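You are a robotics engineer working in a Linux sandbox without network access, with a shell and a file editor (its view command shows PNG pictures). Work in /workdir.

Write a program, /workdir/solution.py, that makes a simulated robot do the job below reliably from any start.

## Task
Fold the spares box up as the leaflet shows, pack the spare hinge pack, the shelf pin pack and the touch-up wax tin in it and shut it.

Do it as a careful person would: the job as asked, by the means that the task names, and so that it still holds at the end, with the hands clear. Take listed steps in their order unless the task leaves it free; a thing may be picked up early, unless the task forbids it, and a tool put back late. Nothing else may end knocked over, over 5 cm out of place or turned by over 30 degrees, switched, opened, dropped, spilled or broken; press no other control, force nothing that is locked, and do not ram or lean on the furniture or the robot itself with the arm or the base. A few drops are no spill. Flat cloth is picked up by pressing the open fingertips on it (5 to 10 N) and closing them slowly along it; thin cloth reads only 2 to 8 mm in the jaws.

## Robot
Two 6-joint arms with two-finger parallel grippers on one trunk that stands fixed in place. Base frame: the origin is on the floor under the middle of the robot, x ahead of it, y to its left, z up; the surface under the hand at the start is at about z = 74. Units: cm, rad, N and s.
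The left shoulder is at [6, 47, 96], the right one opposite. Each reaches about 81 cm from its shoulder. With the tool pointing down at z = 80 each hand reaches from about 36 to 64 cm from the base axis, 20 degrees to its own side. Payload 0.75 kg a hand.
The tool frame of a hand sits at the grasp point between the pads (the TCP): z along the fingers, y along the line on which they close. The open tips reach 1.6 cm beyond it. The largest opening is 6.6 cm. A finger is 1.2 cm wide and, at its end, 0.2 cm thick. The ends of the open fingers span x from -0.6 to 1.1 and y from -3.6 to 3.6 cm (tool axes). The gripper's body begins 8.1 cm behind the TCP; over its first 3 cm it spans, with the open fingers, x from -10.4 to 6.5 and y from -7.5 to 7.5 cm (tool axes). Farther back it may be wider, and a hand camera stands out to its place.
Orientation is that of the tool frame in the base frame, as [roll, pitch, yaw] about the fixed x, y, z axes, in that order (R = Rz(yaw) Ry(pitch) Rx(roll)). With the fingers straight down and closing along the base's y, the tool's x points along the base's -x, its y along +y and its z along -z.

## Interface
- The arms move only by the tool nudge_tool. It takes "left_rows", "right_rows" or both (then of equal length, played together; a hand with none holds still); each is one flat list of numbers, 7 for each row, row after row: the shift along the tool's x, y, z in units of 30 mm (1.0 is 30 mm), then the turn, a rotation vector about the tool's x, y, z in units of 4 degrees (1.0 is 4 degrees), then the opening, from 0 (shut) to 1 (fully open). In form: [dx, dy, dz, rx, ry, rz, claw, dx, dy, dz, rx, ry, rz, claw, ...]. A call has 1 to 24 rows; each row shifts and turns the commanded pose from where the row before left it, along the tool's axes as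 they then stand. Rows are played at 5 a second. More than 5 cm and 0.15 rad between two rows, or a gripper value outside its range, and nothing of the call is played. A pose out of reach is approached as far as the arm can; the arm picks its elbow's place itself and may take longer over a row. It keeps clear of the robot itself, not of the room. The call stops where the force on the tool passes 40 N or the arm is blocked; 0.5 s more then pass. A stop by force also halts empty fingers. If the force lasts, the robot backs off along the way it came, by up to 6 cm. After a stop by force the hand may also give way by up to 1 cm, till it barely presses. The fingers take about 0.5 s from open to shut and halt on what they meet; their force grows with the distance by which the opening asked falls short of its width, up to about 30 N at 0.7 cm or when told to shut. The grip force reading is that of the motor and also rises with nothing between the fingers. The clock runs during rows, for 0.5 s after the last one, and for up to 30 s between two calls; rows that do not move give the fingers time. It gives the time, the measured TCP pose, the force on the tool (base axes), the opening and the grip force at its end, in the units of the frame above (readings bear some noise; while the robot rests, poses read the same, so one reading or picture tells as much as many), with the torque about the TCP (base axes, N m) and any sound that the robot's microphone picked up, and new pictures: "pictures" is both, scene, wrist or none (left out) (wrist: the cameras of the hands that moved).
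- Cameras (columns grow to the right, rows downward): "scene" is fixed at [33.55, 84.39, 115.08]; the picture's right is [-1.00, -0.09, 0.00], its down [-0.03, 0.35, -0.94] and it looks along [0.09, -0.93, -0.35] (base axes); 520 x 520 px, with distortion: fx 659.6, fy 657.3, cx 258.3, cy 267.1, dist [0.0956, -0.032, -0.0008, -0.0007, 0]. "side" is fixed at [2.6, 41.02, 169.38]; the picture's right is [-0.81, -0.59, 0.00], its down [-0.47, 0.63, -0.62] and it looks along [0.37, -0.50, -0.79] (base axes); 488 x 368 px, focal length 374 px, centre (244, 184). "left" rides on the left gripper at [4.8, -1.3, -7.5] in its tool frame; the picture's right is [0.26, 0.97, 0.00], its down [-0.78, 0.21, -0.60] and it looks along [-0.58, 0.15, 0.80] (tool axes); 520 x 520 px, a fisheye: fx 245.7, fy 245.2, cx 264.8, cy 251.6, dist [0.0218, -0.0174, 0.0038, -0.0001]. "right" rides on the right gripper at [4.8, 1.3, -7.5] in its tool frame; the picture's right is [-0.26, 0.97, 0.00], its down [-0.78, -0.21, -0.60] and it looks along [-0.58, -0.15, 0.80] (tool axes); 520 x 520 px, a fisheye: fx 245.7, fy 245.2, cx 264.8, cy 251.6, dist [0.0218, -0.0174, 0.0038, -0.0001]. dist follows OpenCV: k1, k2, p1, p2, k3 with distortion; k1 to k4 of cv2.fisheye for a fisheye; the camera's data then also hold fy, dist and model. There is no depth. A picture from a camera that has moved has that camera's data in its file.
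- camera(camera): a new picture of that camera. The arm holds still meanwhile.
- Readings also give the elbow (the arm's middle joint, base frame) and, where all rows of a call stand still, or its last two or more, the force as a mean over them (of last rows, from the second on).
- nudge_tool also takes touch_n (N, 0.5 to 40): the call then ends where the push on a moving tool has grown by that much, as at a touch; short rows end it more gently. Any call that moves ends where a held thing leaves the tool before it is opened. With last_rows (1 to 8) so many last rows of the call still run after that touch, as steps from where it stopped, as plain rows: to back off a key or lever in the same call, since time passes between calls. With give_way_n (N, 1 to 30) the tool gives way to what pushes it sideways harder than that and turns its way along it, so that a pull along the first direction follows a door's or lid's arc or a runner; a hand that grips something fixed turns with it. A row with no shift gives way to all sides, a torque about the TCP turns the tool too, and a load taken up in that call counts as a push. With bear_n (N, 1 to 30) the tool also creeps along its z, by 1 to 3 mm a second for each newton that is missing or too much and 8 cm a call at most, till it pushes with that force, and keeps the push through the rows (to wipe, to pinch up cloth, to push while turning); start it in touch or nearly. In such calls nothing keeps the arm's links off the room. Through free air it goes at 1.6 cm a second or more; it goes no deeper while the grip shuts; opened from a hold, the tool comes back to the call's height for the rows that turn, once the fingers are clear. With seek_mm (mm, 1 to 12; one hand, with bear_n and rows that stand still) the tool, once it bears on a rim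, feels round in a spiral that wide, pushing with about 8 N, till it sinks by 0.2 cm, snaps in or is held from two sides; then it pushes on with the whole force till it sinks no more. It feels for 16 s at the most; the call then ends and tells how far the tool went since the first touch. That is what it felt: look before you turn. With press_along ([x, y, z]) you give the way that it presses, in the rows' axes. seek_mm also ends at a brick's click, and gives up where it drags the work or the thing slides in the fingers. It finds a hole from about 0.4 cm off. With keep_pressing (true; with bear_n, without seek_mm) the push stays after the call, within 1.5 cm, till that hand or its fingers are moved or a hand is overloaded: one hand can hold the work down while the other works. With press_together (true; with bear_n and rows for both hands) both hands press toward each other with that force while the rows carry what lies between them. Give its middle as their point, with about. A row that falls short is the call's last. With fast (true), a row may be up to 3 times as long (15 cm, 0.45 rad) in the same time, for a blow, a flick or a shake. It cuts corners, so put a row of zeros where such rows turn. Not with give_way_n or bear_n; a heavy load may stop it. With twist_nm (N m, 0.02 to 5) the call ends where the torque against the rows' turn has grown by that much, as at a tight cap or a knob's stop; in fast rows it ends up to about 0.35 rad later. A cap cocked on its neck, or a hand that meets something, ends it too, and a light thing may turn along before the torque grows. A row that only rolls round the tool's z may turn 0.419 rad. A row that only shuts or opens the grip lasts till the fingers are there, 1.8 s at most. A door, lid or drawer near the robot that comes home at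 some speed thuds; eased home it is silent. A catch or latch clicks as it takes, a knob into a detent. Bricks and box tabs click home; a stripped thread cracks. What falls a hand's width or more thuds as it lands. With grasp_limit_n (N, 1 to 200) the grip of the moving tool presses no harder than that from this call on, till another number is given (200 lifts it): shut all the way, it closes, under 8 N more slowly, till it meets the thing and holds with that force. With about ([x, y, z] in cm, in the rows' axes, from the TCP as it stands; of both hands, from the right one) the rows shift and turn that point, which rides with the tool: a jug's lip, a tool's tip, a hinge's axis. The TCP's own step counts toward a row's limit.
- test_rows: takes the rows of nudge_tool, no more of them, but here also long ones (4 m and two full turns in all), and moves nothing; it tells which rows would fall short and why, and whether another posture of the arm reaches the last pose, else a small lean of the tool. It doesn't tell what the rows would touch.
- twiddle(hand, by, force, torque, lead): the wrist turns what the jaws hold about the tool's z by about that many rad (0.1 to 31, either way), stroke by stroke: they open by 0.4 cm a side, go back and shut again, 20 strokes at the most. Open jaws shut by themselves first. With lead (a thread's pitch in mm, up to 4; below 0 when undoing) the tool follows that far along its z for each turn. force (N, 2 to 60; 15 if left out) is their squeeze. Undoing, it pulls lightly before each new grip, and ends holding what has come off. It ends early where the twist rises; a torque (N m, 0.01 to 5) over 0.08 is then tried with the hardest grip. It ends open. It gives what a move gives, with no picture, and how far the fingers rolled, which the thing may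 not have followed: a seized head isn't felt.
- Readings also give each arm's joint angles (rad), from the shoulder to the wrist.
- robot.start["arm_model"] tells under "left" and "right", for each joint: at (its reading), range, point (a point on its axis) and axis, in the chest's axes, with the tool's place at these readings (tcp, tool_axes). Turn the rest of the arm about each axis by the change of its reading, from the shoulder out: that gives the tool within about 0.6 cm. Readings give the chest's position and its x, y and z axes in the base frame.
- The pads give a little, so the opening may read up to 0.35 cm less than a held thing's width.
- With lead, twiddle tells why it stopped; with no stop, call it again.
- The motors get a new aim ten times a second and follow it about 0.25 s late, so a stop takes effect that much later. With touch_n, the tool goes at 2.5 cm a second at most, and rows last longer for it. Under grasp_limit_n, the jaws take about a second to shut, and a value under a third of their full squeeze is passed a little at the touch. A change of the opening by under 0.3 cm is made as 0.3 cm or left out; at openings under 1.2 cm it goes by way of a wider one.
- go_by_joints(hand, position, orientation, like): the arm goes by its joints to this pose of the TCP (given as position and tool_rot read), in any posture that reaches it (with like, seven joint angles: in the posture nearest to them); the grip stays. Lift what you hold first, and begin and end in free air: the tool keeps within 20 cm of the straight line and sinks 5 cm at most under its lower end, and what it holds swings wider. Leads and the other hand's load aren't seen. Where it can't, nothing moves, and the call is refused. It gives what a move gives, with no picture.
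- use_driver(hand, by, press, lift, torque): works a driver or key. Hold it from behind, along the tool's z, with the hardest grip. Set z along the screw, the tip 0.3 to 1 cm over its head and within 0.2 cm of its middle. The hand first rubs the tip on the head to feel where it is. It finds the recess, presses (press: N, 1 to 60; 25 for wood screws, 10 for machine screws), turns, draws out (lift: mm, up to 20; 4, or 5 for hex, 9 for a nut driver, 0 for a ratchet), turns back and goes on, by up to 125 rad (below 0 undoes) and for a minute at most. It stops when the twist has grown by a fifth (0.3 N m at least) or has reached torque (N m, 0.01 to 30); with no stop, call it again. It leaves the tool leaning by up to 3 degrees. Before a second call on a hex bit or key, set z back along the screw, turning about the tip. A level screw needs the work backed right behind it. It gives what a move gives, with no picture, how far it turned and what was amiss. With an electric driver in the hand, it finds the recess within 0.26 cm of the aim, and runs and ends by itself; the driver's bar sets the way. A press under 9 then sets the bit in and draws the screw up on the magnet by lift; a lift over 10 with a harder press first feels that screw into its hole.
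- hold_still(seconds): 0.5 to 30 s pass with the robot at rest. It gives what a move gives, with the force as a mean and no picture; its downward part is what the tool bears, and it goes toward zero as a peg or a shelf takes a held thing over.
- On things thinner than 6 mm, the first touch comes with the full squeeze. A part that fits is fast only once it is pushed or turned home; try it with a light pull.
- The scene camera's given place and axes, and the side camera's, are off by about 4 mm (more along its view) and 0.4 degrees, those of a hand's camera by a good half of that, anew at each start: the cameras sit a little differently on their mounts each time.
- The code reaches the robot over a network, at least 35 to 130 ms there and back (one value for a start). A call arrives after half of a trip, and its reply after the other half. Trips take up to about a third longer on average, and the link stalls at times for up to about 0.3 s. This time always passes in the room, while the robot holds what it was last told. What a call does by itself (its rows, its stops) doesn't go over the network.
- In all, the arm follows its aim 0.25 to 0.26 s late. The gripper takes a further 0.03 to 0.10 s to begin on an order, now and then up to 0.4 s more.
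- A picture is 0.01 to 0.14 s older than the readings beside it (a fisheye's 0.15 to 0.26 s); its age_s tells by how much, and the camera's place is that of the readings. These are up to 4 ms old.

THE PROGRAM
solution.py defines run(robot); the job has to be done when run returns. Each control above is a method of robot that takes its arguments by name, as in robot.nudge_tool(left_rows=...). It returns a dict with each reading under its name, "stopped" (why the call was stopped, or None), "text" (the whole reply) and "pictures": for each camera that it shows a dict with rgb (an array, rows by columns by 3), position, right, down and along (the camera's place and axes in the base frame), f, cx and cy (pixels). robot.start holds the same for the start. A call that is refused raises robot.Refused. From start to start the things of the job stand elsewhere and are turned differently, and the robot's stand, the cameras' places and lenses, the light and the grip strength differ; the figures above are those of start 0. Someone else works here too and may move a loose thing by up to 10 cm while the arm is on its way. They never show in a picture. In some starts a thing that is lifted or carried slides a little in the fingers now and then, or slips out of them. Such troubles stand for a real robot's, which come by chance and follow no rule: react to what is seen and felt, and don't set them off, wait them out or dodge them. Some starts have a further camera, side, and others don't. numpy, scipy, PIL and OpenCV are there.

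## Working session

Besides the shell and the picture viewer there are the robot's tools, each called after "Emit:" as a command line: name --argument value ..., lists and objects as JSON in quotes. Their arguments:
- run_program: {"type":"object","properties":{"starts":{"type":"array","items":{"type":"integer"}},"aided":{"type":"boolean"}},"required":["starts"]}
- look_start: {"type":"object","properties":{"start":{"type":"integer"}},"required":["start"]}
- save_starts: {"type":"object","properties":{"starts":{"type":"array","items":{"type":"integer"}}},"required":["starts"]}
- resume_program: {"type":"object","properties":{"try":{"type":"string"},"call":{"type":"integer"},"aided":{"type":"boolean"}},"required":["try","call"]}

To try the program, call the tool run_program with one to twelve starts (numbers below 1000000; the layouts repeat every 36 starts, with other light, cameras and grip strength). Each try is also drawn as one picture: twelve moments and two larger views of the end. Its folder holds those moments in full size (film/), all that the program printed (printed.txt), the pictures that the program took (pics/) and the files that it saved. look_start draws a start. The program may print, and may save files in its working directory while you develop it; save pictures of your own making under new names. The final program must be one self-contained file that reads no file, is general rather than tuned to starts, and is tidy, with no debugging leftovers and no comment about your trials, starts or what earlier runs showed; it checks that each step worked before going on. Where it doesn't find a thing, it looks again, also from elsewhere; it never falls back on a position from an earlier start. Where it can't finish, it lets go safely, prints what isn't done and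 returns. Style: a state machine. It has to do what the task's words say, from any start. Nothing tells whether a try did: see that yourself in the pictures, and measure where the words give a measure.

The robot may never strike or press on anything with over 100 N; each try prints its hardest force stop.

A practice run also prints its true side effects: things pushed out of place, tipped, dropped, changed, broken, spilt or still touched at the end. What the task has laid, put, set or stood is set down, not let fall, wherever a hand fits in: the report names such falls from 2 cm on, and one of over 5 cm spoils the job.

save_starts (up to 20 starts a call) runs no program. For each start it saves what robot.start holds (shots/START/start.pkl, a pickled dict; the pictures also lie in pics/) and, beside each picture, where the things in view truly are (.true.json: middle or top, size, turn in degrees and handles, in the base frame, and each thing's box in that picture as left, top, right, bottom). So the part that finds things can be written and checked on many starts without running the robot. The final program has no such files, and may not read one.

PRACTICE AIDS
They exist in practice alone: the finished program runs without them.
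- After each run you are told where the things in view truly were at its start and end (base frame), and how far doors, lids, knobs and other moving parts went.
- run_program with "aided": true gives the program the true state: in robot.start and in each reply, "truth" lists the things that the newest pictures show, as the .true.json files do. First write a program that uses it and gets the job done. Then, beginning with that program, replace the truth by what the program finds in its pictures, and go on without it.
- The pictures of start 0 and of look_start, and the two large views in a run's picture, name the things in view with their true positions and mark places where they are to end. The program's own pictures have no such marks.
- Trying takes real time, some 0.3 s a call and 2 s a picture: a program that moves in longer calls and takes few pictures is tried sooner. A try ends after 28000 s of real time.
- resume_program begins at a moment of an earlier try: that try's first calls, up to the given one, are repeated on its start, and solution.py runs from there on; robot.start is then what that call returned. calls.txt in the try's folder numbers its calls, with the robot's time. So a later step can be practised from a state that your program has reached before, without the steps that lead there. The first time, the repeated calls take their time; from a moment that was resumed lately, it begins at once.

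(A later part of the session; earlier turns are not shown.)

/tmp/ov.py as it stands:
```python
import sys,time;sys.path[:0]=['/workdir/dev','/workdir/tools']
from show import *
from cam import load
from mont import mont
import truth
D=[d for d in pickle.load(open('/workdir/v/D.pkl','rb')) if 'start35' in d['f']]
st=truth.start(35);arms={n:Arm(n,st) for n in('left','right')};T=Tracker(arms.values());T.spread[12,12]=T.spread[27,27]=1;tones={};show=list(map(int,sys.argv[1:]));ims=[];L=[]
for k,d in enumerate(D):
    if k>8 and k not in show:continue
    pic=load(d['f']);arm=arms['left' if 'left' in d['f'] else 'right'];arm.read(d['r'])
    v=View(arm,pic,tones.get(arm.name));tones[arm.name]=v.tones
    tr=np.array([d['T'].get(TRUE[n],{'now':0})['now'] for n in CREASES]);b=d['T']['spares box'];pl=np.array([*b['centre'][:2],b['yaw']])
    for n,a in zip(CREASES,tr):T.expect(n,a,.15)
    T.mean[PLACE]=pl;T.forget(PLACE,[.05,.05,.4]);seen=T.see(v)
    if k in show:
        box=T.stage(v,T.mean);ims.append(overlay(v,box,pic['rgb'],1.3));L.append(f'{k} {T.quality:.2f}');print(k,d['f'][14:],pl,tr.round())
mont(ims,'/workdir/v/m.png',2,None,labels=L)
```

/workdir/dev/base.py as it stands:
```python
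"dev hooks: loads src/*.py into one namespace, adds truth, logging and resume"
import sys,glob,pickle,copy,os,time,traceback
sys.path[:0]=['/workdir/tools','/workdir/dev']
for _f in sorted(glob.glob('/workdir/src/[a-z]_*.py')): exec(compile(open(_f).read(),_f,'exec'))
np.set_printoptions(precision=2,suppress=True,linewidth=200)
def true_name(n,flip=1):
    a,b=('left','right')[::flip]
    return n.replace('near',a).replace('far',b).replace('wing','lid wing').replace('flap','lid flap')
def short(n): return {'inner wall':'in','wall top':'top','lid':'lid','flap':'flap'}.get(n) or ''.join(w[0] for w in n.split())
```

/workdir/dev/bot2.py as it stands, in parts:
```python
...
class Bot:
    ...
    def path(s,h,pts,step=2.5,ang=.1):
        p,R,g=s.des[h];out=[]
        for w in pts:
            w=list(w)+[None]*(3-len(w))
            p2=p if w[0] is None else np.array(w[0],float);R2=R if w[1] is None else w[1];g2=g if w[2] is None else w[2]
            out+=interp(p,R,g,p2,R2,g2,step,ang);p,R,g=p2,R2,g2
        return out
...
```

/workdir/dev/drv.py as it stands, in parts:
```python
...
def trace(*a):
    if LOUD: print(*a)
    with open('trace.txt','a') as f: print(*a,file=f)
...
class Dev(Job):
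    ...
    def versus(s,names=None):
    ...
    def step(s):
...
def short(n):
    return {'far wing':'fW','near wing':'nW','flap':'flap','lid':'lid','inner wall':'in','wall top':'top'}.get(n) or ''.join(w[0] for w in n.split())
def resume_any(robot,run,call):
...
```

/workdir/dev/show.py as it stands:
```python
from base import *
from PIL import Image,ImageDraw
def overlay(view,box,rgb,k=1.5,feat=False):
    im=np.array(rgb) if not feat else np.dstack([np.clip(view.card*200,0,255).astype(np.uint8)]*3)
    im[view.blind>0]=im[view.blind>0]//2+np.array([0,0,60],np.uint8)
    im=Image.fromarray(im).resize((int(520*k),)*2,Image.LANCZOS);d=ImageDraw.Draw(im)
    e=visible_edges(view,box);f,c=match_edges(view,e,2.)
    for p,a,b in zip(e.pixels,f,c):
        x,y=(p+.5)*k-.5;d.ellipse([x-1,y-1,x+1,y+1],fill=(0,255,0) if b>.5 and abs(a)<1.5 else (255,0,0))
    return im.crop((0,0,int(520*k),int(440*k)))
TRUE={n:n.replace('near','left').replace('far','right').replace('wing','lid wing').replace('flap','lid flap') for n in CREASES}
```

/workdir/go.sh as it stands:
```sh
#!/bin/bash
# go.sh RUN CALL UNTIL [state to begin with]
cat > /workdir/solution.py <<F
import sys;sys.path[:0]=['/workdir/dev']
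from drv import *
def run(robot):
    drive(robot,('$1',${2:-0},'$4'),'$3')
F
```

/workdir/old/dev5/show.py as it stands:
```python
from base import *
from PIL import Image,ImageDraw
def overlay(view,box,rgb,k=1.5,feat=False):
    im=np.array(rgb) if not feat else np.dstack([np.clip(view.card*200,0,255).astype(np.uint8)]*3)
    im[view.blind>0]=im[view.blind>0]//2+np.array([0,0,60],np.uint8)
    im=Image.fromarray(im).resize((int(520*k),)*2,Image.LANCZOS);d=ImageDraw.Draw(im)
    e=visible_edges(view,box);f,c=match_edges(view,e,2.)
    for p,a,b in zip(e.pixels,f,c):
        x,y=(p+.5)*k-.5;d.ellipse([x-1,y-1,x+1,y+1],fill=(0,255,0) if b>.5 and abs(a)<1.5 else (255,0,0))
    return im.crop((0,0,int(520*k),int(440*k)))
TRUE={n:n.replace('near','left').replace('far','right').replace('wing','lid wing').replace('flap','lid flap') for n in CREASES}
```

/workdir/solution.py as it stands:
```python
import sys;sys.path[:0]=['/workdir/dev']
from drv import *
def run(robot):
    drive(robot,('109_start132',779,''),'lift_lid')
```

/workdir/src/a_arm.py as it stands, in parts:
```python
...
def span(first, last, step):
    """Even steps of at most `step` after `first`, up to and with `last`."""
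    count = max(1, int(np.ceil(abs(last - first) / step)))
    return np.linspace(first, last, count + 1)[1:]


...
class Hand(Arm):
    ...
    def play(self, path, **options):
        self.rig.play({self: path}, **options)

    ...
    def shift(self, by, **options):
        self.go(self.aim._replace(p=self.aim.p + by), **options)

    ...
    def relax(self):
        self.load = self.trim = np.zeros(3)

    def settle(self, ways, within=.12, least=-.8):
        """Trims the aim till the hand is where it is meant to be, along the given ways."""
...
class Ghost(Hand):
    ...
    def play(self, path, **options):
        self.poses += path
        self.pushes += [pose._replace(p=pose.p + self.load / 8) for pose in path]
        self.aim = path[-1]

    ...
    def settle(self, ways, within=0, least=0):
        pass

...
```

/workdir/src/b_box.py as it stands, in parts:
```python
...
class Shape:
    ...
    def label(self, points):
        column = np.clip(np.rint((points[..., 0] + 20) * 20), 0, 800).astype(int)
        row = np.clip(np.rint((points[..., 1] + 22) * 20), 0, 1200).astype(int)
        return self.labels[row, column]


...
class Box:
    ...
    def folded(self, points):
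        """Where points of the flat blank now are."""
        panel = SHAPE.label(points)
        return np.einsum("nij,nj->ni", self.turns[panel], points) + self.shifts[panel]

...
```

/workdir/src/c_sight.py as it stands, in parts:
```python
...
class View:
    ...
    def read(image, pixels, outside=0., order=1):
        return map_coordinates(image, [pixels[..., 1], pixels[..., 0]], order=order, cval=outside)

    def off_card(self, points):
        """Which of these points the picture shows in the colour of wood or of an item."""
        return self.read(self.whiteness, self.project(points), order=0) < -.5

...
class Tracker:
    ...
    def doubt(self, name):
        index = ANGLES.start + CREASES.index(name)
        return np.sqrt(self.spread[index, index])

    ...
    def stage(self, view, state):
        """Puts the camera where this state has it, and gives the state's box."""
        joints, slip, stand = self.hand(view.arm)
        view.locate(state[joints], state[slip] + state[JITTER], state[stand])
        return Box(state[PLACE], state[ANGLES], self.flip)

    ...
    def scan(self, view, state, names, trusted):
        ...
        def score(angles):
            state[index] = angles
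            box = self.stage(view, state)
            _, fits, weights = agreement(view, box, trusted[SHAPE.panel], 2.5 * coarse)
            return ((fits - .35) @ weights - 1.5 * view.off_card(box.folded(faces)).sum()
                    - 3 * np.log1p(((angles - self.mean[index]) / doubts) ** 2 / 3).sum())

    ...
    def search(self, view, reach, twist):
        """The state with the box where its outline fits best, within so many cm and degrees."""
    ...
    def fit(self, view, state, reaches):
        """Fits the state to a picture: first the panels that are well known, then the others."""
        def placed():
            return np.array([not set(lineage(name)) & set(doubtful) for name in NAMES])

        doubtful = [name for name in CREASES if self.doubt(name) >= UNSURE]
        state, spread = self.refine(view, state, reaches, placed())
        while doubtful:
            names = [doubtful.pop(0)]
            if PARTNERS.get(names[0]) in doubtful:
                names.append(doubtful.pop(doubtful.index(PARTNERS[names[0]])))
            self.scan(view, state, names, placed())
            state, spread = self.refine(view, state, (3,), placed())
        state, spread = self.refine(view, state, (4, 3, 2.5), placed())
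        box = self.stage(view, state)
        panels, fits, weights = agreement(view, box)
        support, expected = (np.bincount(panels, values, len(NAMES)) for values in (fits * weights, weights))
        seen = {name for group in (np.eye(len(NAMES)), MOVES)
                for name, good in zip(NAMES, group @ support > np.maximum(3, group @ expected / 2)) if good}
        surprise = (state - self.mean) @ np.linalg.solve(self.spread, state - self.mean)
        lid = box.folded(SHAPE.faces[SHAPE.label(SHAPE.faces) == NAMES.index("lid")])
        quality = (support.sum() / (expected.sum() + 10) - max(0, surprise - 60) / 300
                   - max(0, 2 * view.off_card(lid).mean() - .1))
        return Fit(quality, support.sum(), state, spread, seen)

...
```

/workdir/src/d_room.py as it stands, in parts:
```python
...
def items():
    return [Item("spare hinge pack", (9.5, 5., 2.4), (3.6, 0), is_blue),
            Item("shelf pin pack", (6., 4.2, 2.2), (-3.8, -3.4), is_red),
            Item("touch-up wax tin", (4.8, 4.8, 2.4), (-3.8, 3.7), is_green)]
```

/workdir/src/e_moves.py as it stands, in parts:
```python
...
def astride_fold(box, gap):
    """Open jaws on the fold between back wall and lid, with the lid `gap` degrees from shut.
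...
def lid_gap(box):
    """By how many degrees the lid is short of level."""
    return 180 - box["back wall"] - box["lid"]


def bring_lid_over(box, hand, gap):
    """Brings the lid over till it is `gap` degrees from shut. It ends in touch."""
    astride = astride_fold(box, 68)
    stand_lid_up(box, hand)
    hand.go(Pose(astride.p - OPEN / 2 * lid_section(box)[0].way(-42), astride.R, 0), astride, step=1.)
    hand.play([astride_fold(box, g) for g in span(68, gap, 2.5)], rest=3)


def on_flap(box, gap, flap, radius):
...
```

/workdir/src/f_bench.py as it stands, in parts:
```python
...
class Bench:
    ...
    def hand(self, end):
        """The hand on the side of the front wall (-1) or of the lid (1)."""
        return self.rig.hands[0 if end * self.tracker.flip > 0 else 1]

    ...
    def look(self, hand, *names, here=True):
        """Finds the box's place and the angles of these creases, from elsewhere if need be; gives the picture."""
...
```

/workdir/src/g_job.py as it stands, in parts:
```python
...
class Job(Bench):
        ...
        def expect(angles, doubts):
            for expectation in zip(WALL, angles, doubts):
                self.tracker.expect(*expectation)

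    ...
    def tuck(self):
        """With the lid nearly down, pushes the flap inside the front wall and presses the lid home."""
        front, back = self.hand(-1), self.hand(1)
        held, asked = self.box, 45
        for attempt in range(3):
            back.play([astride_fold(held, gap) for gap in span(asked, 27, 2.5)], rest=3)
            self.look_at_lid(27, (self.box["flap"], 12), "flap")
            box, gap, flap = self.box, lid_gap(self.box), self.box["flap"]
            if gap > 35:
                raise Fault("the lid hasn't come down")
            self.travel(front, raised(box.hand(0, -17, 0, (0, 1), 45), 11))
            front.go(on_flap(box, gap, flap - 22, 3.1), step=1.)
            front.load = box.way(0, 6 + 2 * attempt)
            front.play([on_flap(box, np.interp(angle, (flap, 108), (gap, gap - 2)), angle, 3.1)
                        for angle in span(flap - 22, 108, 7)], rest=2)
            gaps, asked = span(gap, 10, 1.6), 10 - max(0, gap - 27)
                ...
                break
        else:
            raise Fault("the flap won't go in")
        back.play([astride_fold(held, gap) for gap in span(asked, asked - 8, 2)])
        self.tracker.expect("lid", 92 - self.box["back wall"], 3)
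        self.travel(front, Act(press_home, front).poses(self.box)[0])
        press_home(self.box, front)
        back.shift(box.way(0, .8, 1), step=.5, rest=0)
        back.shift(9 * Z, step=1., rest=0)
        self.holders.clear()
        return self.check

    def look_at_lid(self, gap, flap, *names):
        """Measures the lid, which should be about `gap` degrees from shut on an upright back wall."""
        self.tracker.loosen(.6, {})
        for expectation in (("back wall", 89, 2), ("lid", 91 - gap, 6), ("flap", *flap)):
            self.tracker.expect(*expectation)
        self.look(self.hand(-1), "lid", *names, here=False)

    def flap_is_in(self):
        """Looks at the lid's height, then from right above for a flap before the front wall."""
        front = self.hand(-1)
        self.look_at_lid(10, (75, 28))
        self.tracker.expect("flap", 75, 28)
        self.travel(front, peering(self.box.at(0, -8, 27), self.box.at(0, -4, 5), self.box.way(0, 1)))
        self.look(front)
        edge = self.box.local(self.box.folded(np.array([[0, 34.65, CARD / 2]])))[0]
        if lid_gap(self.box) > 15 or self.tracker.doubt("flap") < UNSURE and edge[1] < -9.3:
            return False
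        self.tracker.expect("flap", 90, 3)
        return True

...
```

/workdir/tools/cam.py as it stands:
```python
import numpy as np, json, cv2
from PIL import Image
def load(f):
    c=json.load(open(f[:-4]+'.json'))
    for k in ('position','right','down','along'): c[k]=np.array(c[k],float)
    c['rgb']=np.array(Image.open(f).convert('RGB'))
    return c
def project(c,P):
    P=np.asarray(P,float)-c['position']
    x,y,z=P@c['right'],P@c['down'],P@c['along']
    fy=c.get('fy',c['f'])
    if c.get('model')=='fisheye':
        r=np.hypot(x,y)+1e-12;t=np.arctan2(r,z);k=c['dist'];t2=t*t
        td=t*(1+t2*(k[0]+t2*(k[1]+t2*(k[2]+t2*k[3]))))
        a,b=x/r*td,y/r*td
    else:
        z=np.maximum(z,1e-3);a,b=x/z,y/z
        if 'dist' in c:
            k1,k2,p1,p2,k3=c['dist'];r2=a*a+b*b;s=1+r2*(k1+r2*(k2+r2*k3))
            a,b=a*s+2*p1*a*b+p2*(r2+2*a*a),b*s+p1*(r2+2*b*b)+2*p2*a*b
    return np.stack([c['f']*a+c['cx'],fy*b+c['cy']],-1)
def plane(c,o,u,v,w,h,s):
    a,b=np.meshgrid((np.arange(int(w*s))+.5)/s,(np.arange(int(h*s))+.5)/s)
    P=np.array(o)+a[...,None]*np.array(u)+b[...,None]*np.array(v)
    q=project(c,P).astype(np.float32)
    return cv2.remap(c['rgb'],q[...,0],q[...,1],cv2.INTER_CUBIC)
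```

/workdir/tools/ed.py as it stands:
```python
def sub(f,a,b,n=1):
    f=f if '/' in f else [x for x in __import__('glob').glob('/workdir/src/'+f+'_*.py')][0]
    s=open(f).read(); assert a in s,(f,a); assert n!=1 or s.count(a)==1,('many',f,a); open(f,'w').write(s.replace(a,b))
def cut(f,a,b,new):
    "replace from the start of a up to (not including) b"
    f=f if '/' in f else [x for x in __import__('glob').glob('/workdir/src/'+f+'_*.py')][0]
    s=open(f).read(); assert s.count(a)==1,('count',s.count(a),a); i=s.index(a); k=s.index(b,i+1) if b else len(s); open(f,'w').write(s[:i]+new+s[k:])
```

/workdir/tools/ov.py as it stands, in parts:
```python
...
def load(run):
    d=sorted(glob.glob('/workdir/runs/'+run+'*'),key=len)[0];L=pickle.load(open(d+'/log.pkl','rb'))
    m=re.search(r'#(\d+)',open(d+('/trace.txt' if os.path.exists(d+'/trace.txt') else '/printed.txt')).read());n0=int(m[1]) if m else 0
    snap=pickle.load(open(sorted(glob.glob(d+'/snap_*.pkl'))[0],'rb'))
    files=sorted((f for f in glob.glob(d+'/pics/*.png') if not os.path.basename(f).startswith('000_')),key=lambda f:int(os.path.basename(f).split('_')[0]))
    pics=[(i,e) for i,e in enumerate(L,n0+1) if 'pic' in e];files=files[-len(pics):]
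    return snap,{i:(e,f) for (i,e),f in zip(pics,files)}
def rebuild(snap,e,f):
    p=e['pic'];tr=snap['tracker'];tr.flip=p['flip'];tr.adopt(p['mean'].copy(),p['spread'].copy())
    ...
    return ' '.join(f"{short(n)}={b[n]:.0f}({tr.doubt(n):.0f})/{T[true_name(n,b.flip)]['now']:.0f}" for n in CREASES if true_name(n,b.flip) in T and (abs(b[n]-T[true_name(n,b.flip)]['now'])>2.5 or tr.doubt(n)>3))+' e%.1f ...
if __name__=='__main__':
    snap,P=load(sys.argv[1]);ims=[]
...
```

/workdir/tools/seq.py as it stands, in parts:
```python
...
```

View /workdir/v/ov.png

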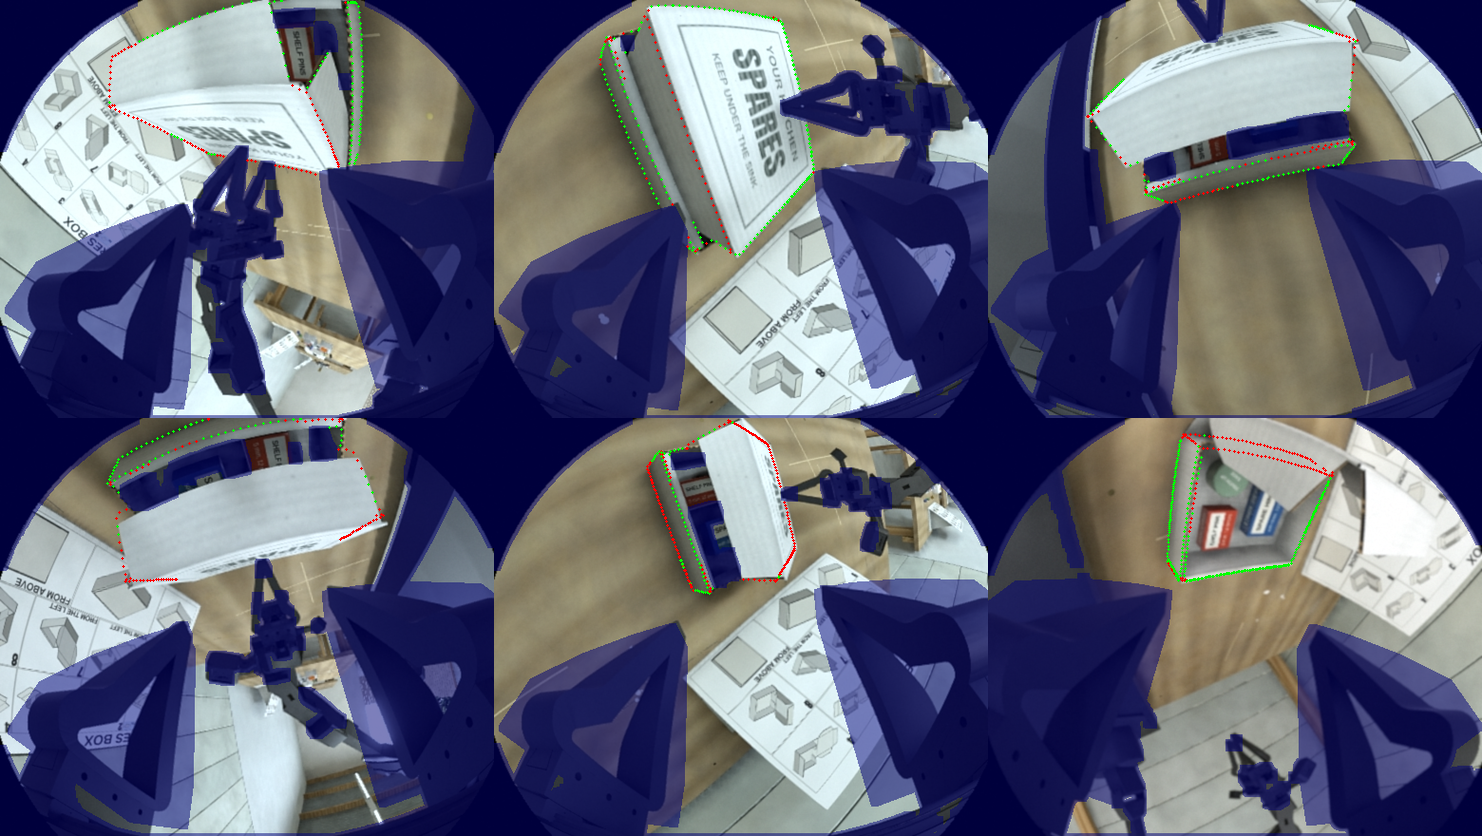

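```bash
cd /workdir && cat tools/reg.py; cat > tools/tuck2.py <<'E'
"gap at the look, lag of the back hand, gap after the tuck"
import sys;sys.path[:0]=['/workdir/dev']
from drv import *
for d in sorted(sum((glob.glob('/workdir/runs/'+a+'*') for a in sys.argv[1:]),[])):
    if not os.path.exists(d+'/log.pkl'): continue
    txt=open(d+'/trace.txt').read();m=re.search(r'bring_lid_over (.)(?:.|\n)*?== tuck #(\d+).*\n#(\d+)   look . (\d)p q(\S+) (.*?)@.*\n#(\d+)   look . (\d)p q(\S+) (.*?)@',txt)
    if not m: continue
    L=pickle.load(open(d+'/log.pkl','rb'));n0=int(re.search(r'#(\d+)',txt)[1]);h={'l':'left','r':'right'}[m[1]];out=[]
    for c in (int(m[3]),int(m[7])):
        e=L[c-n0-1];a=[x for x in L[:c-n0] if 'arms' in x][-1]['arms'][h];T=e['T'];lag=a['aim'].p-a['pose'].p
        out.append('gap%3.0f bw%3.0f lag %4.1f %4.1f %4.1f'%(180-T['back wall']['now']-T['lid']['now'],T['back wall']['now'],*lag))
    print(d[-3:],'d%.0f'%np.hypot(a['pose'].p[0]-6,abs(a['pose'].p[1]-47)),m[4]+'p',m[5],out[0],'|',m[8]+'p',m[9],out[1],'fl%.0f'%T['lid flap']['now'])
E
python3 tools/tuck2.py 098 105 109
```

```text
"python3 tools/reg.py RUN... : refit all logged pictures from their logged priors"
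import sys;sys.path[:0]=['/workdir/tools']
from ov import *
for run in sys.argv[1:]:
    snap,P=load(run);Q=[];E=[];A=[];bad=[]
    for c,(e,f) in P.items():
        tr,v,rgb=rebuild(snap,e,f)
        if tr.spread[30,30]>50 or 'spares box' not in e['T']: continue
        ok=tr.see(v);Q.append(tr.quality);b=tr.box;t=e['T']['spares box']
        if ok:
            E.append([b.place[0]-t['centre'][0],b.place[1]-t['centre'][1],(b.place[2]-t['yaw']+90)%180-90])
            errs=[b[n]-e['T'][true_name(n,b.flip)]['now'] for n in CREASES if true_name(n,b.flip) in e['T'] and tr.doubt(n)<2 and n not in('wall top','inner wall')];A+=errs
        else: bad.append(f'{c}:{tr.quality:.2f}')
    print(run,len(Q),'q %.2f'%np.mean(Q),'sd',np.std(E,0),'angles rms %.1f'%np.sqrt(np.mean(np.square(A))),'bad',*bad)
100 d58 1p 0.60 gap 32 bw 90 lag -0.6 -0.0  0.1 | 1p 0.69 gap  7 bw 87 lag -0.5 -0.0 -0.1 fl92
101 d56 2p 0.59 gap 30 bw 90 lag -0.4 -0.1 -0.1 | 1p 0.75 gap 10 bw 87 lag -0.3  0.0 -0.2 fl93
102 d55 3p 0.62 gap 30 bw 90 lag -0.8  0.0  0.1 | 1p 0.65 gap 10 bw 87 lag -0.6  0.2 -0.2 fl93
103 d55 1p 0.64 gap 28 bw 90 lag -0.4  0.1 -0.0 | 1p 0.77 gap 12 bw 87 lag -0.3  0.2 -0.2 fl93
104 d56 1p 0.71 gap 30 bw 90 lag -0.4 -0.0  0.1 | 1p 0.85 gap  7 bw 88 lag -0.3  0.0  0.1 fl92
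105 d56 1p 0.64 gap 30 bw 90 lag -0.4 -0.1  0.1 | 1p 0.86 gap  9 bw 87 lag -0.4  0.2 -0.1 fl92
107 d56 1p 0.59 gap 32 bw 90 lag -0.4 -0.0 -0.2 | 2p 0.84 gap 10 bw 87 lag -0.3  0.2 -0.3 fl93
t96 d59 2p 0.71 gap 33 bw 90 lag -0.6 -0.0 -0.2 | 1p 0.60 gap 11 bw 87 lag -0.5  0.0 -0.4 fl93
t97 d58 1p 0.84 gap 32 bw 90 lag -0.4  0.1 -0.1 | 1p 0.84 gap 10 bw 87 lag -0.4  0.3 -0.3 fl92
t98 d56 1p 0.63 gap 31 bw 90 lag -0.3 -0.0  0.0 | 1p 0.68 gap 11 bw 87 lag -0.3  0.1 -0.2 fl93
t99 d58 1p 0.80 gap 33 bw 90 lag -0.4 -0.0 -0.3 | 1p 0.84 gap 10 bw 87 lag -0.2  0.2 -0.5 fl92
108 d58 1p 0.69 gap 31 bw 90 lag -0.2  0.0 -0.0 | 1p 0.61 gap 11 bw 87 lag -0.2  0.2 -0.4 fl92
109 d56 2p 0.63 gap 30 bw 90 lag -0.4 -0.0  0.0 | 1p 0.63 gap 10 bw 87 lag -0.3  0.0 -0.2 fl93
110 d56 2p 0.62 gap 34 bw 90 lag -0.5  0.3 -0.7 | 1p 0.65 gap 15 bw 89 lag -0.6  0.3 -1.0 fl95
111 d59 1p 0.63 gap 32 bw 90 lag -0.6 -0.0 -0.1 | 1p 0.80 gap  9 bw 87 lag -0.4  0.1 -0.2 fl92
112 d59 1p 0.81 gap 32 bw 90 lag -0.6 -0.0  0.0 | 1p 0.88 gap  8 bw 87 lag -0.6  0.0 -0.1 fl92
113 d59 1p 0.87 gap 30 bw 90 lag -0.5 -0.2  0.0 | 1p 0.72 gap 10 bw 87 lag -0.3 -0.0 -0.2 fl93
114 d58 1p 0.75 gap 32 bw 90 lag -0.2 -0.2 -0.0 | 1p 0.81 gap 10 bw 87 lag -0.1 -0.1 -0.3 fl93
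115 d56 1p 0.77 gap 31 bw 90 lag -0.5  0.0 -0.1 | 1p 0.84 gap  8 bw 87 lag -0.5 -0.0 -0.1 fl92
116 d58 1p 0.83 gap 32 bw 90 lag -0.4 -0.1 -0.0 | 1p 0.86 gap 10 bw 87 lag -0.4  0.1 -0.4 fl92
117 d56 1p 0.74 gap 33 bw 90 lag -0.6 -0.1 -0.0 | 1p 0.84 gap  7 bw 88 lag -0.6  0.1 -0.2 fl92
118 d58 1p 0.56 gap 32 bw 90 lag -0.5  0.0 -0.1 | 1p 0.77 gap  8 bw 87 lag -0.4  0.1 -0.2 fl92
119 d56 1p 0.60 gap 33 bw 90 lag -0.4 -0.1 -0.1 | 1p 0.73 gap  9 bw 87 lag -0.4  0.1 -0.2 fl92
133 d58 1p 0.80 gap 33 bw 90 lag -0.5 -0.1 -0.2 | 1p 0.82 gap  8 bw 87 lag -0.5  0.0 -0.2 fl92
134 d56 1p 0.72 gap 30 bw 90 lag -0.4 -0.1  0.1 | 1p 0.76 gap  8 bw 87 lag -0.5 -0.0 -0.1 fl92
135 d59 1p 0.82 gap 32 bw 90 lag -0.6 -0.1  0.1 | 1p 0.86 gap  6 bw 88 lag -0.5 -0.1  0.0 fl92
136 d57 1p 0.60 gap 31 bw 90 lag -0.4 -0.3  0.1 | 1p 0.68 gap  9 bw 87 lag -0.5 -0.4 -0.2 fl93
137 d60 1p 0.66 gap 34 bw 90 lag -0.6  0.3 -0.7 | 2p 0.80 gap 15 bw 90 lag -0.7  0.5 -0.9 fl97
138 d59 1p 0.70 gap 31 bw 90 lag -0.6 -0.1 -0.0 | 1p 0.72 gap 11 bw 87 lag -0.4  0.1 -0.3 fl92
140 d55 1p 0.67 gap 30 bw 90 lag -0.4  0.0 -0.1 | 1p 0.68 gap 13 bw 87 lag -0.3  0.1 -0.5 fl93
141 d56 1p 0.73 gap 30 bw 90 lag -0.7 -0.2  0.1 | 1p 0.84 gap  8 bw 87 lag -0.6  0.0  0.0 fl92
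142 d56 1p 0.69 gap 30 bw 90 lag -0.5  0.0  0.1 | 1p 0.55 gap 11 bw 87 lag -0.5  0.1 -0.1 fl93
143 d59 2p 0.67 gap 32 bw 90 lag -0.4 -0.1 -0.1 | 1p 0.68 gap 10 bw 87 lag -0.3  0.0 -0.3 fl93
```

```bash
cd /workdir && python3 tools/seq.py 109_start137 l 858 872 "back wall" lid | cut -c1-120; grep -n "== tuck" runs/105_start110/trace.txt | cut -c1-30; grep -n "== tuck" runs/109_start138/trace.txt | cut -c1-30; python3 - <<'E'
import sys;sys.path[:0]=['/workdir/dev']
from drv import *
for run in ('105_start110','109_start138','109_start137'):
    d='/workdir/runs/'+run;txt=open(d+'/trace.txt').read();c=int(re.search(r'== tuck #(\d+)',txt)[1]);L=pickle.load(open(d+'/log.pkl','rb'))
    print(run)
    for i in range(c-6,c+2):
        e=L[i-1]
        if 'arms' in e:
            a=e['arms']['left'];print('  ',i,(a['aim'].p-a['pose'].p).round(1),'w%.1f'%a['pose'].w,np.round(e['r']['left_force']),'%.0f %.0f'%(e['T']['back wall']['now'],e['T']['lid']['now']),'q',a['q'].round(2) if i==c else '')
E
```

```text
858 F [2 1 5] p [41.1 24.2 14.1] aim-p [-0.2  0.1 -0.1] load [0. 0. 0.] w0.0 19N d42 0 26 
859 F [3 1 4] p [41.1 24.2 14.1] aim-p [-0.2  0.1 -0.1] load [0. 0. 0.] w0.0 19N d42 0 26 
861 F [2 0 2] p [41.  24.1 14. ] aim-p [-0.1  0.1 -0. ] load [0. 0. 0.] w0.0 19N d42 0 26 
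862 F [-7  2  6] p [40.7 19.4  4.3] aim-p [-0.2  0.3 -0.3] load [0. 0. 0.] w0.0 19N d44 0 26 
863 F [-7  8  3] p [39.8  2.7 14.5] aim-p [-0.5  0.  -0.5] load [0. 0. 0.] w0.0 19N d56 53 46 
864 F [-8  8  2] p [39.7  1.3 14.6] aim-p [-0.4  0.  -0.5] load [0. 0. 0.] w0.0 19N d57 57 48 
865 F [ 2 -1  5] p [39.9  4.6  7.4] aim-p [-0.5 -0.  -0.4] load [0. 0. 0.] w6.5 0N d54 60 48 
866 F [-7  8  5] p [39.8  0.9  7.2] aim-p [-0.6  0.  -0.5] load [0. 0. 0.] w6.5 0N d57 81 48 
867 F [-3  4  3] p [39.8  0.6  7.2] aim-p [-0.6  0.2 -0.5] load [0. 0. 0.] w6.5 0N d57 82 48 
868 F [-2  4  2] p [39.8  0.6  7.2] aim-p [-0.6  0.3 -0.5] load [0. 0. 0.] w6.5 0N d57 82 48 
869 F [-3  3  2] p [39.8  0.6  7.2] aim-p [-0.6  0.3 -0.5] load [0. 0. 0.] w6.5 0N d57 82 48 
870 F [-9 10  4] p [39.7 -1.4  6.5] aim-p [-0.6  0.1 -0.6] load [0. 0. 0.] w5.9 0N d59 90 55 
871 F [-5  6  4] p [39.8 -1.5  6.6] aim-p [-0.7  0.2 -0.7] load [0. 0. 0.] w5.9 0N d59 90 55 
872 F [-5  5  4] p [39.7 -1.6  6.7] aim-p [-0.6  0.3 -0.8] load [0. 0. 0.] w5.9 0N d59 90 56 
108:== tuck #854 t=1814 fw=90/
111:== tuck #916 t=1915 fw=90/
105_start110
   848 [-0.1  0.  -0.5] w0.0 [-8.  8.  2.] 53 46 q 
   849 [-0.2  0.  -0.4] w0.0 [-8.  8.  2.] 57 48 q 
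   850 [-0.3  0.1 -0.4] w6.5 [ 1. -0.  4.] 59 52 q 
   851 [-0.4 -0.1 -0.4] w6.5 [-7.  8.  4.] 80 51 q 
   852 [-0.4  0.1 -0.5] w6.5 [-2.  4.  3.] 81 50 q 
   853 [-0.4  0.1 -0.4] w6.5 [-2.  3.  2.] 82 50 q 
   854 [-0.4  0.1 -0.4] w6.5 [-1.  3.  3.] 82 50 q [-0.72  0.57  1.79 -1.24  0.57  0.22]
   855 [-0.4  0.1 -0.7] w5.9 [-7.  8.  6.] 90 55 q 
109_start138
   910 [-0.1 -0.2  0.1] w0.0 [-8.  8.  3.] 53 44 q 
   911 [-0.2 -0.3  0.2] w0.0 [-8.  8.  2.] 57 46 q 
   912 [-0.1 -0.1  0.2] w6.5 [ 2. -0.  4.] 60 46 q 
   913 [-0.4 -0.3  0.1] w6.5 [-7.  8.  5.] 81 48 q 
   914 [-0.4 -0.1  0. ] w6.5 [-2.  4.  3.] 82 48 q 
   915 [-0.4 -0.1  0. ] w6.5 [-2.  4.  2.] 82 48 q 
   916 [-0.5 -0.1  0.1] w6.5 [-3.  4.  2.] 83 48 q [-0.71  0.68  1.58 -1.07  0.67  0.16]
   917 [-0.6 -0.3 -0. ] w6.0 [-7.  9.  6.] 90 58 q 
109_start137
   863 [-0.5  0.  -0.5] w0.0 [-7.  8.  3.] 53 46 q 
   864 [-0.4  0.  -0.5] w0.0 [-8.  8.  2.] 57 48 q 
   865 [-0.5 -0.  -0.4] w6.5 [ 2. -1.  5.] 60 48 q 
   866 [-0.6  0.  -0.5] w6.5 [-7.  8.  5.] 81 48 q 
   867 [-0.6  0.2 -0.5] w6.5 [-3.  4.  3.] 82 48 q 
   868 [-0.6  0.3 -0.5] w6.5 [-2.  4.  2.] 82 48 q 
   869 [-0.6  0.3 -0.5] w6.5 [-3.  3.  2.] 82 48 q [-0.76  0.67  1.57 -1.06  0.63  0.11]
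   870 [-0.6  0.1 -0.6] w5.9 [-9. 10.  4.] 90 55 q 
```

```bash
cd /workdir && PYTHONPATH=tools python3 - <<'E'
from ed import *
sub('e','''    hand.play([astride_fold(box, g) for g in span(68, gap, 2.5)], rest=3)
''','''    hand.play([astride_fold(box, g) for g in span(68, gap, 2.5)], rest=3)
    hand.settle(Z, .25)
''')
sub('g','''        back.shift(9 * Z, step=1., rest=0)
        self.holders.clear()''','''        back.relax()
        back.shift(9 * Z, step=1., rest=0)
        self.holders.clear()''')
E
cat > tools/offcard.py <<'E'
"share of the lid that is seen off card, at the true state's fit, for late pictures"
import sys;sys.path[:0]=['/workdir/tools']
from ov import *
from multiprocessing import Pool
def one(run):
    snap,P=load(run);txt=open('/workdir/runs/'+run+'/trace.txt').read();m=re.search(r'== lift_lid #(\d+)',txt);out=[]
    for c,(e,f) in P.items():
        if not m or c<int(m[1]): continue
        tr,v,rgb=rebuild(snap,e,f);ok=tr.see(v)
        b=tr.stage(v,tr.mean);lid=b.folded(SHAPE.faces[SHAPE.label(SHAPE.faces)==NAMES.index('lid')]);T=e['T']
        err=max(abs(b['lid']-T['lid']['now']),abs(b['back wall']-T['back wall']['now']))
        if ok: out.append((run[-3:],c,round(tr.quality,2),round(v.off_card(lid).mean(),3),round(err),len(lid)))
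    return out
if __name__=='__main__':
    runs=[os.path.basename(d) for a in sys.argv[1:] for d in sorted(glob.glob('/workdir/runs/'+a+'*'))]
    R=sum(Pool(2).map(one,runs),[]);good=[r for r in R if r[4]<9]
    print(len(good),np.percentile([r[3] for r in good],[50,90,97,100]));print([r for r in good if r[3]>.02]);print([r for r in R if r[4]>=9])
E
OMP_NUM_THREADS=1 python3 tools/offcard.py 105 109
```

```text
230 [0. 0. 0. 0.]
[]
[('137', 917, np.float64(0.68), np.float64(0.125), 50, 72), ('137', 920, np.float64(0.68), np.float64(0.125), 51, 72), ('137', 924, np.float64(0.64), np.float64(0.125), 56, 72), ('137', 930, np.float64(0.64), np.float64(0.097), 70, 72), ('137', 938, np.float64(0.63), np.float64(0.111), 66, 72), ('137', 941, np.float64(0.66), np.float64(0.097), 66, 72), ('137', 944, np.float64(0.66), np.float64(0.097), 65, 72), ('137', 965, np.float64(0.64), np.float64(0.111), 50, 72)]
```

```bash
cd /workdir && cat > /tmp/t.py <<'E'
import sys;sys.path[:0]=['/workdir/tools']
from ov import *
snap,P=load('109_start137')
p0=P[917][0]['pic']
for c in (917,920,924,927,930,934,938,941,944,948,951,955,958,961,965):
    e,f=P[c];e['pic']=dict(e['pic'],mean=p0['mean'],spread=p0['spread'])
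    tr,v,rgb=rebuild(snap,e,f)
    if c==917: print([(n,round(tr.box[n]),round(tr.doubt(n))) for n in COVER])
    ok=tr.see(v,13);print(c,ok,'q%.2f'%tr.quality,*['%s=%.0f(%.0f)/%.0f'%(short(n),tr.box[n],tr.doubt(n),e['T'][true_name(n,tr.flip)]['now']) for n in COVER])
E
python3 /tmp/t.py; PYTHONPATH=tools python3 - <<'E'
from ed import *
sub('c','''max(0, 2 * view.off_card(lid).mean() - .1))''','''max(0, 6 * view.off_card(lid).mean() - .2))''')
sub('c','''            return ((fits - .35) @ weights - 1.5 * view.off_card(box.folded(faces)).sum()''','''            return ((fits - .35) @ weights - (5 if "lid" in names else 1.5) * view.off_card(box.folded(faces)).sum()''')
E
echo; python3 /tmp/t.py
```

```text
[('back wall', 55, 15), ('lid', 35, 18), ('flap', 70, 20)]
917 True q0.68 bw=100(2)/50 lid=80(2)/45 flap=70(20)/65
920 True q0.82 bw=50(7)/50 lid=35(18)/45 flap=70(20)/65
924 True q0.77 bw=47(6)/46 lid=35(18)/42 flap=70(20)/65
927 False q0.53 bw=55(15)/46 lid=35(18)/42 flap=70(20)/65
930 True q0.67 bw=95(1)/31 lid=82(1)/34 flap=70(20)/65
934 True q0.70 bw=38(5)/35 lid=29(8)/33 flap=70(20)/60
938 True q0.81 bw=35(2)/35 lid=32(5)/33 flap=61(2)/60
941 False q0.47 bw=55(15)/35 lid=35(18)/33 flap=70(20)/60
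944 False q0.48 bw=55(15)/35 lid=35(18)/33 flap=70(20)/60
948 True q0.56 bw=40(5)/35 lid=28(5)/33 flap=70(20)/60
951 False q0.54 bw=55(15)/64 lid=35(18)/52 flap=70(20)/60
955 False q0.51 bw=55(15)/50 lid=35(18)/46 flap=70(20)/60
958 True q0.79 bw=49(2)/50 lid=47(2)/46 flap=70(20)/60
961 True q0.78 bw=52(5)/50 lid=45(5)/46 flap=62(5)/60
965 False q0.49 bw=55(15)/50 lid=35(18)/46 flap=70(20)/60

[('back wall', 55, 15), ('lid', 35, 18), ('flap', 70, 20)]
917 True q0.61 bw=51(1)/50 lid=35(18)/45 flap=70(20)/65
920 True q0.82 bw=50(7)/50 lid=35(18)/45 flap=70(20)/65
924 True q0.77 bw=47(6)/46 lid=35(18)/42 flap=70(20)/65
927 True q0.75 bw=45(2)/46 lid=42(2)/42 flap=70(20)/65
930 True q0.69 bw=35(5)/31 lid=29(6)/34 flap=70(20)/65
934 True q0.70 bw=38(5)/35 lid=29(8)/33 flap=70(20)/60
938 True q0.81 bw=35(2)/35 lid=32(5)/33 flap=61(2)/60
941 True q0.81 bw=39(5)/35 lid=27(6)/33 flap=65(5)/60
944 True q0.81 bw=38(5)/35 lid=28(5)/33 flap=70(20)/60
948 True q0.56 bw=40(5)/35 lid=28(5)/33 flap=70(20)/60
951 False q0.54 bw=55(15)/64 lid=35(18)/52 flap=70(20)/60
955 False q0.51 bw=55(15)/50 lid=35(18)/46 flap=70(20)/60
958 True q0.79 bw=49(2)/50 lid=47(2)/46 flap=70(20)/60
961 True q0.78 bw=52(5)/50 lid=45(5)/46 flap=62(5)/60
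965 True q0.76 bw=56(8)/50 lid=38(11)/46 flap=70(20)/60
```

```bash
cd /workdir && cat > /tmp/t.py <<'E'
import sys;sys.path[:0]=['/workdir/tools']
from ov import *
snap,P=load('109_start137')
p0=P[898][0]['pic']
for bw in ((89,2),(88,3),(87,5)):
  for c in (898,902,905,908):
    e,f=P[c];e['pic']=dict(e['pic'],mean=p0['mean'],spread=p0['spread'])
    tr,v,rgb=rebuild(snap,e,f)
    if c==898: print([(n,round(tr.box[n]),round(tr.doubt(n))) for n in COVER],bw)
    tr.expect('back wall',*bw)
    ok=tr.see(v,13);print(c,ok,'q%.2f'%tr.quality,*['%s=%.0f(%.1f)/%.0f'%(short(n),tr.box[n],tr.doubt(n),e['T'][true_name(n,tr.flip)]['now']) for n in COVER], tr.box.place.round(1))
E
python3 /tmp/t.py
```

```text
[('back wall', 89, 2), ('lid', 64, 6), ('flap', 85, 12)] (89, 2)
898 True q0.56 bw=88(1.6)/86 lid=60(2.0)/63 flap=73(5.0)/65 [38.6 -8.1 -4.3]
902 False q0.42 bw=89(2.0)/85 lid=64(6.0)/62 flap=85(12.0)/65 [38.6 -8.1 -4.5]
905 True q0.62 bw=88(1.6)/85 lid=58(2.0)/61 flap=75(5.4)/65 [38.5 -7.9 -4.2]
908 True q0.62 bw=88(1.6)/85 lid=57(2.0)/60 flap=76(5.4)/65 [38.6 -7.9 -4.1]
[('back wall', 89, 2), ('lid', 64, 6), ('flap', 85, 12)] (88, 3)
898 True q0.58 bw=87(1.9)/86 lid=62(2.3)/63 flap=71(5.0)/65 [38.6 -8.1 -4.3]
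902 False q0.34 bw=88(3.0)/85 lid=64(6.0)/62 flap=85(12.0)/65 [38.6 -8.1 -4.5]
905 True q0.63 bw=87(1.9)/85 lid=59(2.4)/61 flap=73(5.7)/65 [38.5 -7.9 -4.2]
908 True q0.63 bw=86(1.9)/85 lid=59(2.4)/60 flap=74(6.0)/65 [38.6 -8.  -4. ]
[('back wall', 89, 2), ('lid', 64, 6), ('flap', 85, 12)] (87, 5)
898 True q0.60 bw=86(1.8)/86 lid=63(2.2)/63 flap=68(5.0)/65 [38.6 -8.1 -4.3]
902 False q0.48 bw=87(5.0)/85 lid=64(6.0)/62 flap=85(12.0)/65 [38.6 -8.1 -4.5]
905 True q0.63 bw=86(2.2)/85 lid=60(2.7)/61 flap=72(6.1)/65 [38.5 -7.9 -4.1]
908 True q0.64 bw=85(2.2)/85 lid=60(2.7)/60 flap=73(6.5)/65 [38.6 -8.  -4. ]
```

```bash
cd /workdir && cat > tools/tuck3.py <<'E'
"first looks of the tuck with other priors for the flap"
import sys;sys.path[:0]=['/workdir/tools']
from ov import *
from multiprocessing import Pool
def one(run):
    snap,P=load(run);txt=open('/workdir/runs/'+run+'/trace.txt').read();m=re.search(r'== tuck #(\d+).*\n#(\d+)',txt);out=[]
    if not m: return []
    cs=[c for c in P if int(m[1])<c<=int(m[2])]+([898,902,905,908] if run.endswith('137') else [])
    for c in cs:
        p0=P[898 if c>=898 and run.endswith('137') else cs[0]][0]['pic'];rest=P[cs[0]][0]['pic']['mean'][ANGLES][CREASES.index('flap')]
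        e,f=P[c];e['pic']=dict(e['pic'],mean=p0['mean'],spread=p0['spread']);row=[]
        for doubt,bw in ((12,2),(4,2),(4,3),(2.5,2)):
            tr,v,rgb=rebuild(snap,e,f);tr.expect('flap',rest,doubt);tr.expect('back wall',89,bw);ok=tr.see(v,13);T=e['T']
            row.append((ok and tr.doubt('lid')<3 and (doubt<12 or tr.doubt('flap')<3),tr.quality,lid_gap(tr.box)-(180-T['back wall']['now']-T['lid']['now']),tr.box['flap']-T['lid flap']['now']))
        out.append(row)
    return out
if __name__=='__main__':
    runs=[os.path.basename(d) for a in sys.argv[1:] for d in sorted(glob.glob('/workdir/runs/'+a+'*'))]
    R=np.array(sum(Pool(2).map(one,runs),[]),float)
    for k in range(R.shape[1]):
        r=R[:,k];ok=r[:,0]>0;print(k,'ok %d/%d q %.2f'%(ok.sum(),len(ok),r[:,1].mean()),'gap err',np.percentile(r[ok,2],[0,10,50,90,100]).round(1),'flap err',np.percentile(r[ok,3],[0,10,50,90,100]).round(1))
E
OMP_NUM_THREADS=1 python3 tools/tuck3.py 098 105 109
```

```text
0 ok 32/44 q 0.66 gap err [-1.8 -1.1 -0.3  0.1  0.2] flap err [-3.1 -2.4 -1.3  0.3  0.9]
1 ok 36/44 q 0.65 gap err [-1.5 -1.1 -0.3  0.2  0.4] flap err [-2.2 -1.5 -0.6  0.3  0.8]
2 ok 36/44 q 0.65 gap err [-1.2 -0.7 -0.2  0.1  0.3] flap err [-2.2 -1.6 -0.6  0.2  0.8]
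3 ok 35/44 q 0.65 gap err [-3.7 -0.9 -0.2  0.2  0.4] flap err [-1.8 -1.4 -0.2  0.4  0.8]
```

```bash
cd /workdir && PYTHONPATH=tools python3 - <<'E'
from ed import *
sub('g','''            self.look_at_lid(27, (self.box["flap"], 12), "flap")
''','''            self.look_at_lid(27, held["flap"], 12)
''')
sub('g','''    def look_at_lid(self, gap, flap, *names):''','''    def look_at_lid(self, gap, flap, doubt):''')
sub('g','''(("back wall", 89, 2), ("lid", 91 - gap, 6), ("flap", *flap)):''','''(("back wall", 89, 3), ("lid", 91 - gap, 6), ("flap", flap, doubt)):''')
sub('g','''        self.look(self.hand(-1), "lid", *names, here=False)''','''        self.look(self.hand(-1), "lid", here=False)''')
sub('g','''self.look_at_lid(10, (75, 28))''','''self.look_at_lid(10, 75, 28)''')
E
./go.sh 109_start137 848 none; ls runs/105_start110/*shut*
```

```text
runs/105_start110/snap_0833_shut.pkl
```

Emit:
resume_program --try "109_start137" --call 848 --aided true

```text
start 137: the program ran to its end; ended at 1946 s after 61 calls; force stops 0; side effects: none; picture: runs/117_start137/film.png
truly, at the start (base frame, cm): spares box middle [37.7, -8.2, 74.1], turned 24.0 degrees; spare hinge pack middle [42.0, -37.6, 75.2], turned -15.0 degrees; spares box inside top [37.6, -8.0, 74.3], turned 24.0 degrees; shelf pin pack middle [36.9, -47.5, 75.1], turned -21.0 degrees; touch-up wax tin middle [57.3, 35.6, 75.2], turned -146.0 degrees; spares box back wall middle [33.0, 2.1, 74.1], turned to -0.0 degrees (shut 90.0, open 0.0); spares box right back ear middle [44.2, 7.1, 74.1], turned to 0.0 degrees (shut 90.0, open 0.0); spares box left front ear middle [31.1, -23.5, 74.1], turned to -0.0 degrees (shut 90.0, open 0.0); spares box inner wall middle [44.8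, -23.9, 74.1], turned to -0.0 degrees (shut 90.0, open 0.0); spares box wall top middle [43.6, -21.3, 74.1], turned to -0.0 degrees (shut 90.0, open 0.0); spares box front wall middle [42.3, -18.5, 74.1], turned to -0.0 degrees (shut 90.0, open 0.0); spares box lid middle [28.6, 12.0, 74.1], turned to 0.0 degrees (shut 90.0, open 0.0); spares box left back ear middle [21.8, -3.0, 74.1], turned to 0.0 degrees (shut 90.0, open 0.0); spares box right side middle [48.9, -3.1, 74.1], turned to 0.0 degrees (shut 90.0, open 0.0); spares box right lid wing middle [38.7, 16.9, 74.1], turned to 0.0 degrees (shut 90.0, open 0.0); spares box left side middle [26.4, -13.3, 74.1], turned to 0.0 degrees (shut 90.0, open 0.0)
truly, at the end (base frame, cm): spares box middle [38.4, -8.5, 74.1], turned -5.0 degrees; spare hinge pack middle [41.8, -8.7, 75.5], turned 85.0 degrees; spares box inside top [38.4, -8.4, 74.3], turned -5.0 degrees; shelf pin pack middle [34.4, -11.6, 75.4], turned 86.0 degrees; touch-up wax tin middle [34.9, -4.4, 75.5], turned 143.0 degrees; spares box wall top middle [37.7, -16.9, 79.5], turned to 82.9 degrees (shut 90.0, open 0.0); spares box left front ear middle [31.0, -16.3, 76.8], turned to 89.6 degrees (shut 90.0, open 0.0); spares box front wall middle [37.7, -17.2, 76.8], turned to 89.5 degrees (shut 90.0, open 0.0); spares box inner wall middle [37.7, -16.5, 76.9], turned to 96.2 degrees (shut 90.0, open 0.0); spares box lid flap middle [37.7, -16.0, 76.7], turned to 85.8 degrees (shut 90.0, open 0.0); spares box right front ear middle [44.4, -17.4, 76.8], turned to 89.6 degrees (shut 90.0, open 0.0); spares box lid middle [38.4, -7.8, 79.2], turned to 94.0 degrees (shut 90.0, open 0.0); spares box left side middle [28.7, -7.8, 76.8], turned to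 89.6 degrees (shut 90.0, open 0.0); spares box left lid wing middle [29.3, -7.4, 77.1], turned to 91.2 degrees (shut 90.0, open 0.0); spares box right lid wing middle [47.5, -8.8, 77.1], turned to 91.2 degrees (shut 90.0, open 0.0); spares box right side middle [48.0, -9.3, 76.8], turned to 89.5 degrees (shut 90.0, open 0.0)
truly, parts that move: spares box back wall turns from 90 (shut) to 0 (open) degrees: -0 at the start, -0.4 to 90.5 on the way, 87.7 at the end; spares box right back ear turns from 90 (shut) to 0 (open) degrees: 0 at the start, -37.2 to 144 on the way, 89.5 at the end; spares box left front ear turns from 90 (shut) to 0 (open) degrees: -0 at the start, -51.5 to 140.3 on the way, 89.6 at the end; spares box inner wall turns from 90 (shut) to 0 (open) degrees: -0 at the start, -0 to 109.4 on the way, 96.2 at the end; spares box wall top turns from 90 (shut) to 0 (open) degrees: -0 at the start, -0 to 96.9 on the way, 82.9 at the end; spares box front wall turns from 90 (shut) to 0 (open) degrees: -0 at the start, -0.8 to 90.5 on the way, 89.5 at the end; spares box lid turns from 90 (shut) to 0 (open) degrees: 0 at the start, -3 to 94 on the way, 94 at the end; spares box left back ear turns from 90 (shut) to 0 (open) degrees: 0 at the start, -51.5 to 146.1 on the way, 89.5 at the end
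== shut #848 t=1746 top=77/83 lid=23/26 flap=63/62 ns=91/90 nW=92/92 nbe=86/86 fs=90/90 fW=92/91 fbe=84/85 @38.6,-7.7,-4 e0.2,0.4,1
#848 press r
#857 bring_lid_over l
== tuck #871 t=1810 fw=90/90 top=77/83 in=100/96 bw=2/82 lid=24/55 flap=63/62 ns=91/90? nW=92/91 nfe=90/90? nbe=90/89 fs=90/90? fW=92/91 ffe=90/90 fbe=90/89 @38.6,-7.8,-4 e0.2,0.3,1
#880   look r 2p q0.66 lid=65/65 @38.6,-8.2,-4 e0.2,0.3,1
#890   look r 1p q0.66 lid=88/84 @38.7,-8.2,-4 e0.3,0.3,1
#893   look r 1p q0.75  @38.6,-8.1,-4 e0.2,0.5,1
== check #902 t=1919 fw=90/90 top=76/83 in=100/96 bw=87/88 lid=5/94 flap=90/86 ns=89/90? nW=92/91? nfe=90/90 nbe=90/90 fs=90/90? fW=92/91 ffe=90/90 fbe=90/90 @38.6,-8.1,-4 e0.2,0.4,1
#907   look r 1p q0.84 lid=92/94 @38.8,-8.1,-4 e0.4,0.4,1
END fw=90/90 top=76/83 in=100/96 bw=88/88? lid=92/94 flap=90/86 ns=91/90 nW=92/91 nfe=90/90 nbe=90/90? fs=91/90 fW=92/91 ffe=90/90 fbe=90/90? @38.8,-8.1,-4 e0.4,0.4,1 909 135
END 909 135 gap 0
```

```bash
cd /workdir && cat > solution.py <<'E'
import sys;sys.path[:0]=['/workdir/dev']
from drv import *
import drv
def run(robot):
    drv.LOUD=True
    j=resume_any(robot,'109_start137',908);j.failed=j.tuck;j.state=j.recover
    while j.state:
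        trace('==',j.state.__name__,j.versus());j.step()
    pickle.dump(j.rig.robot.log,open('log.pkl','wb'))
E
```

```text
(no output)
```

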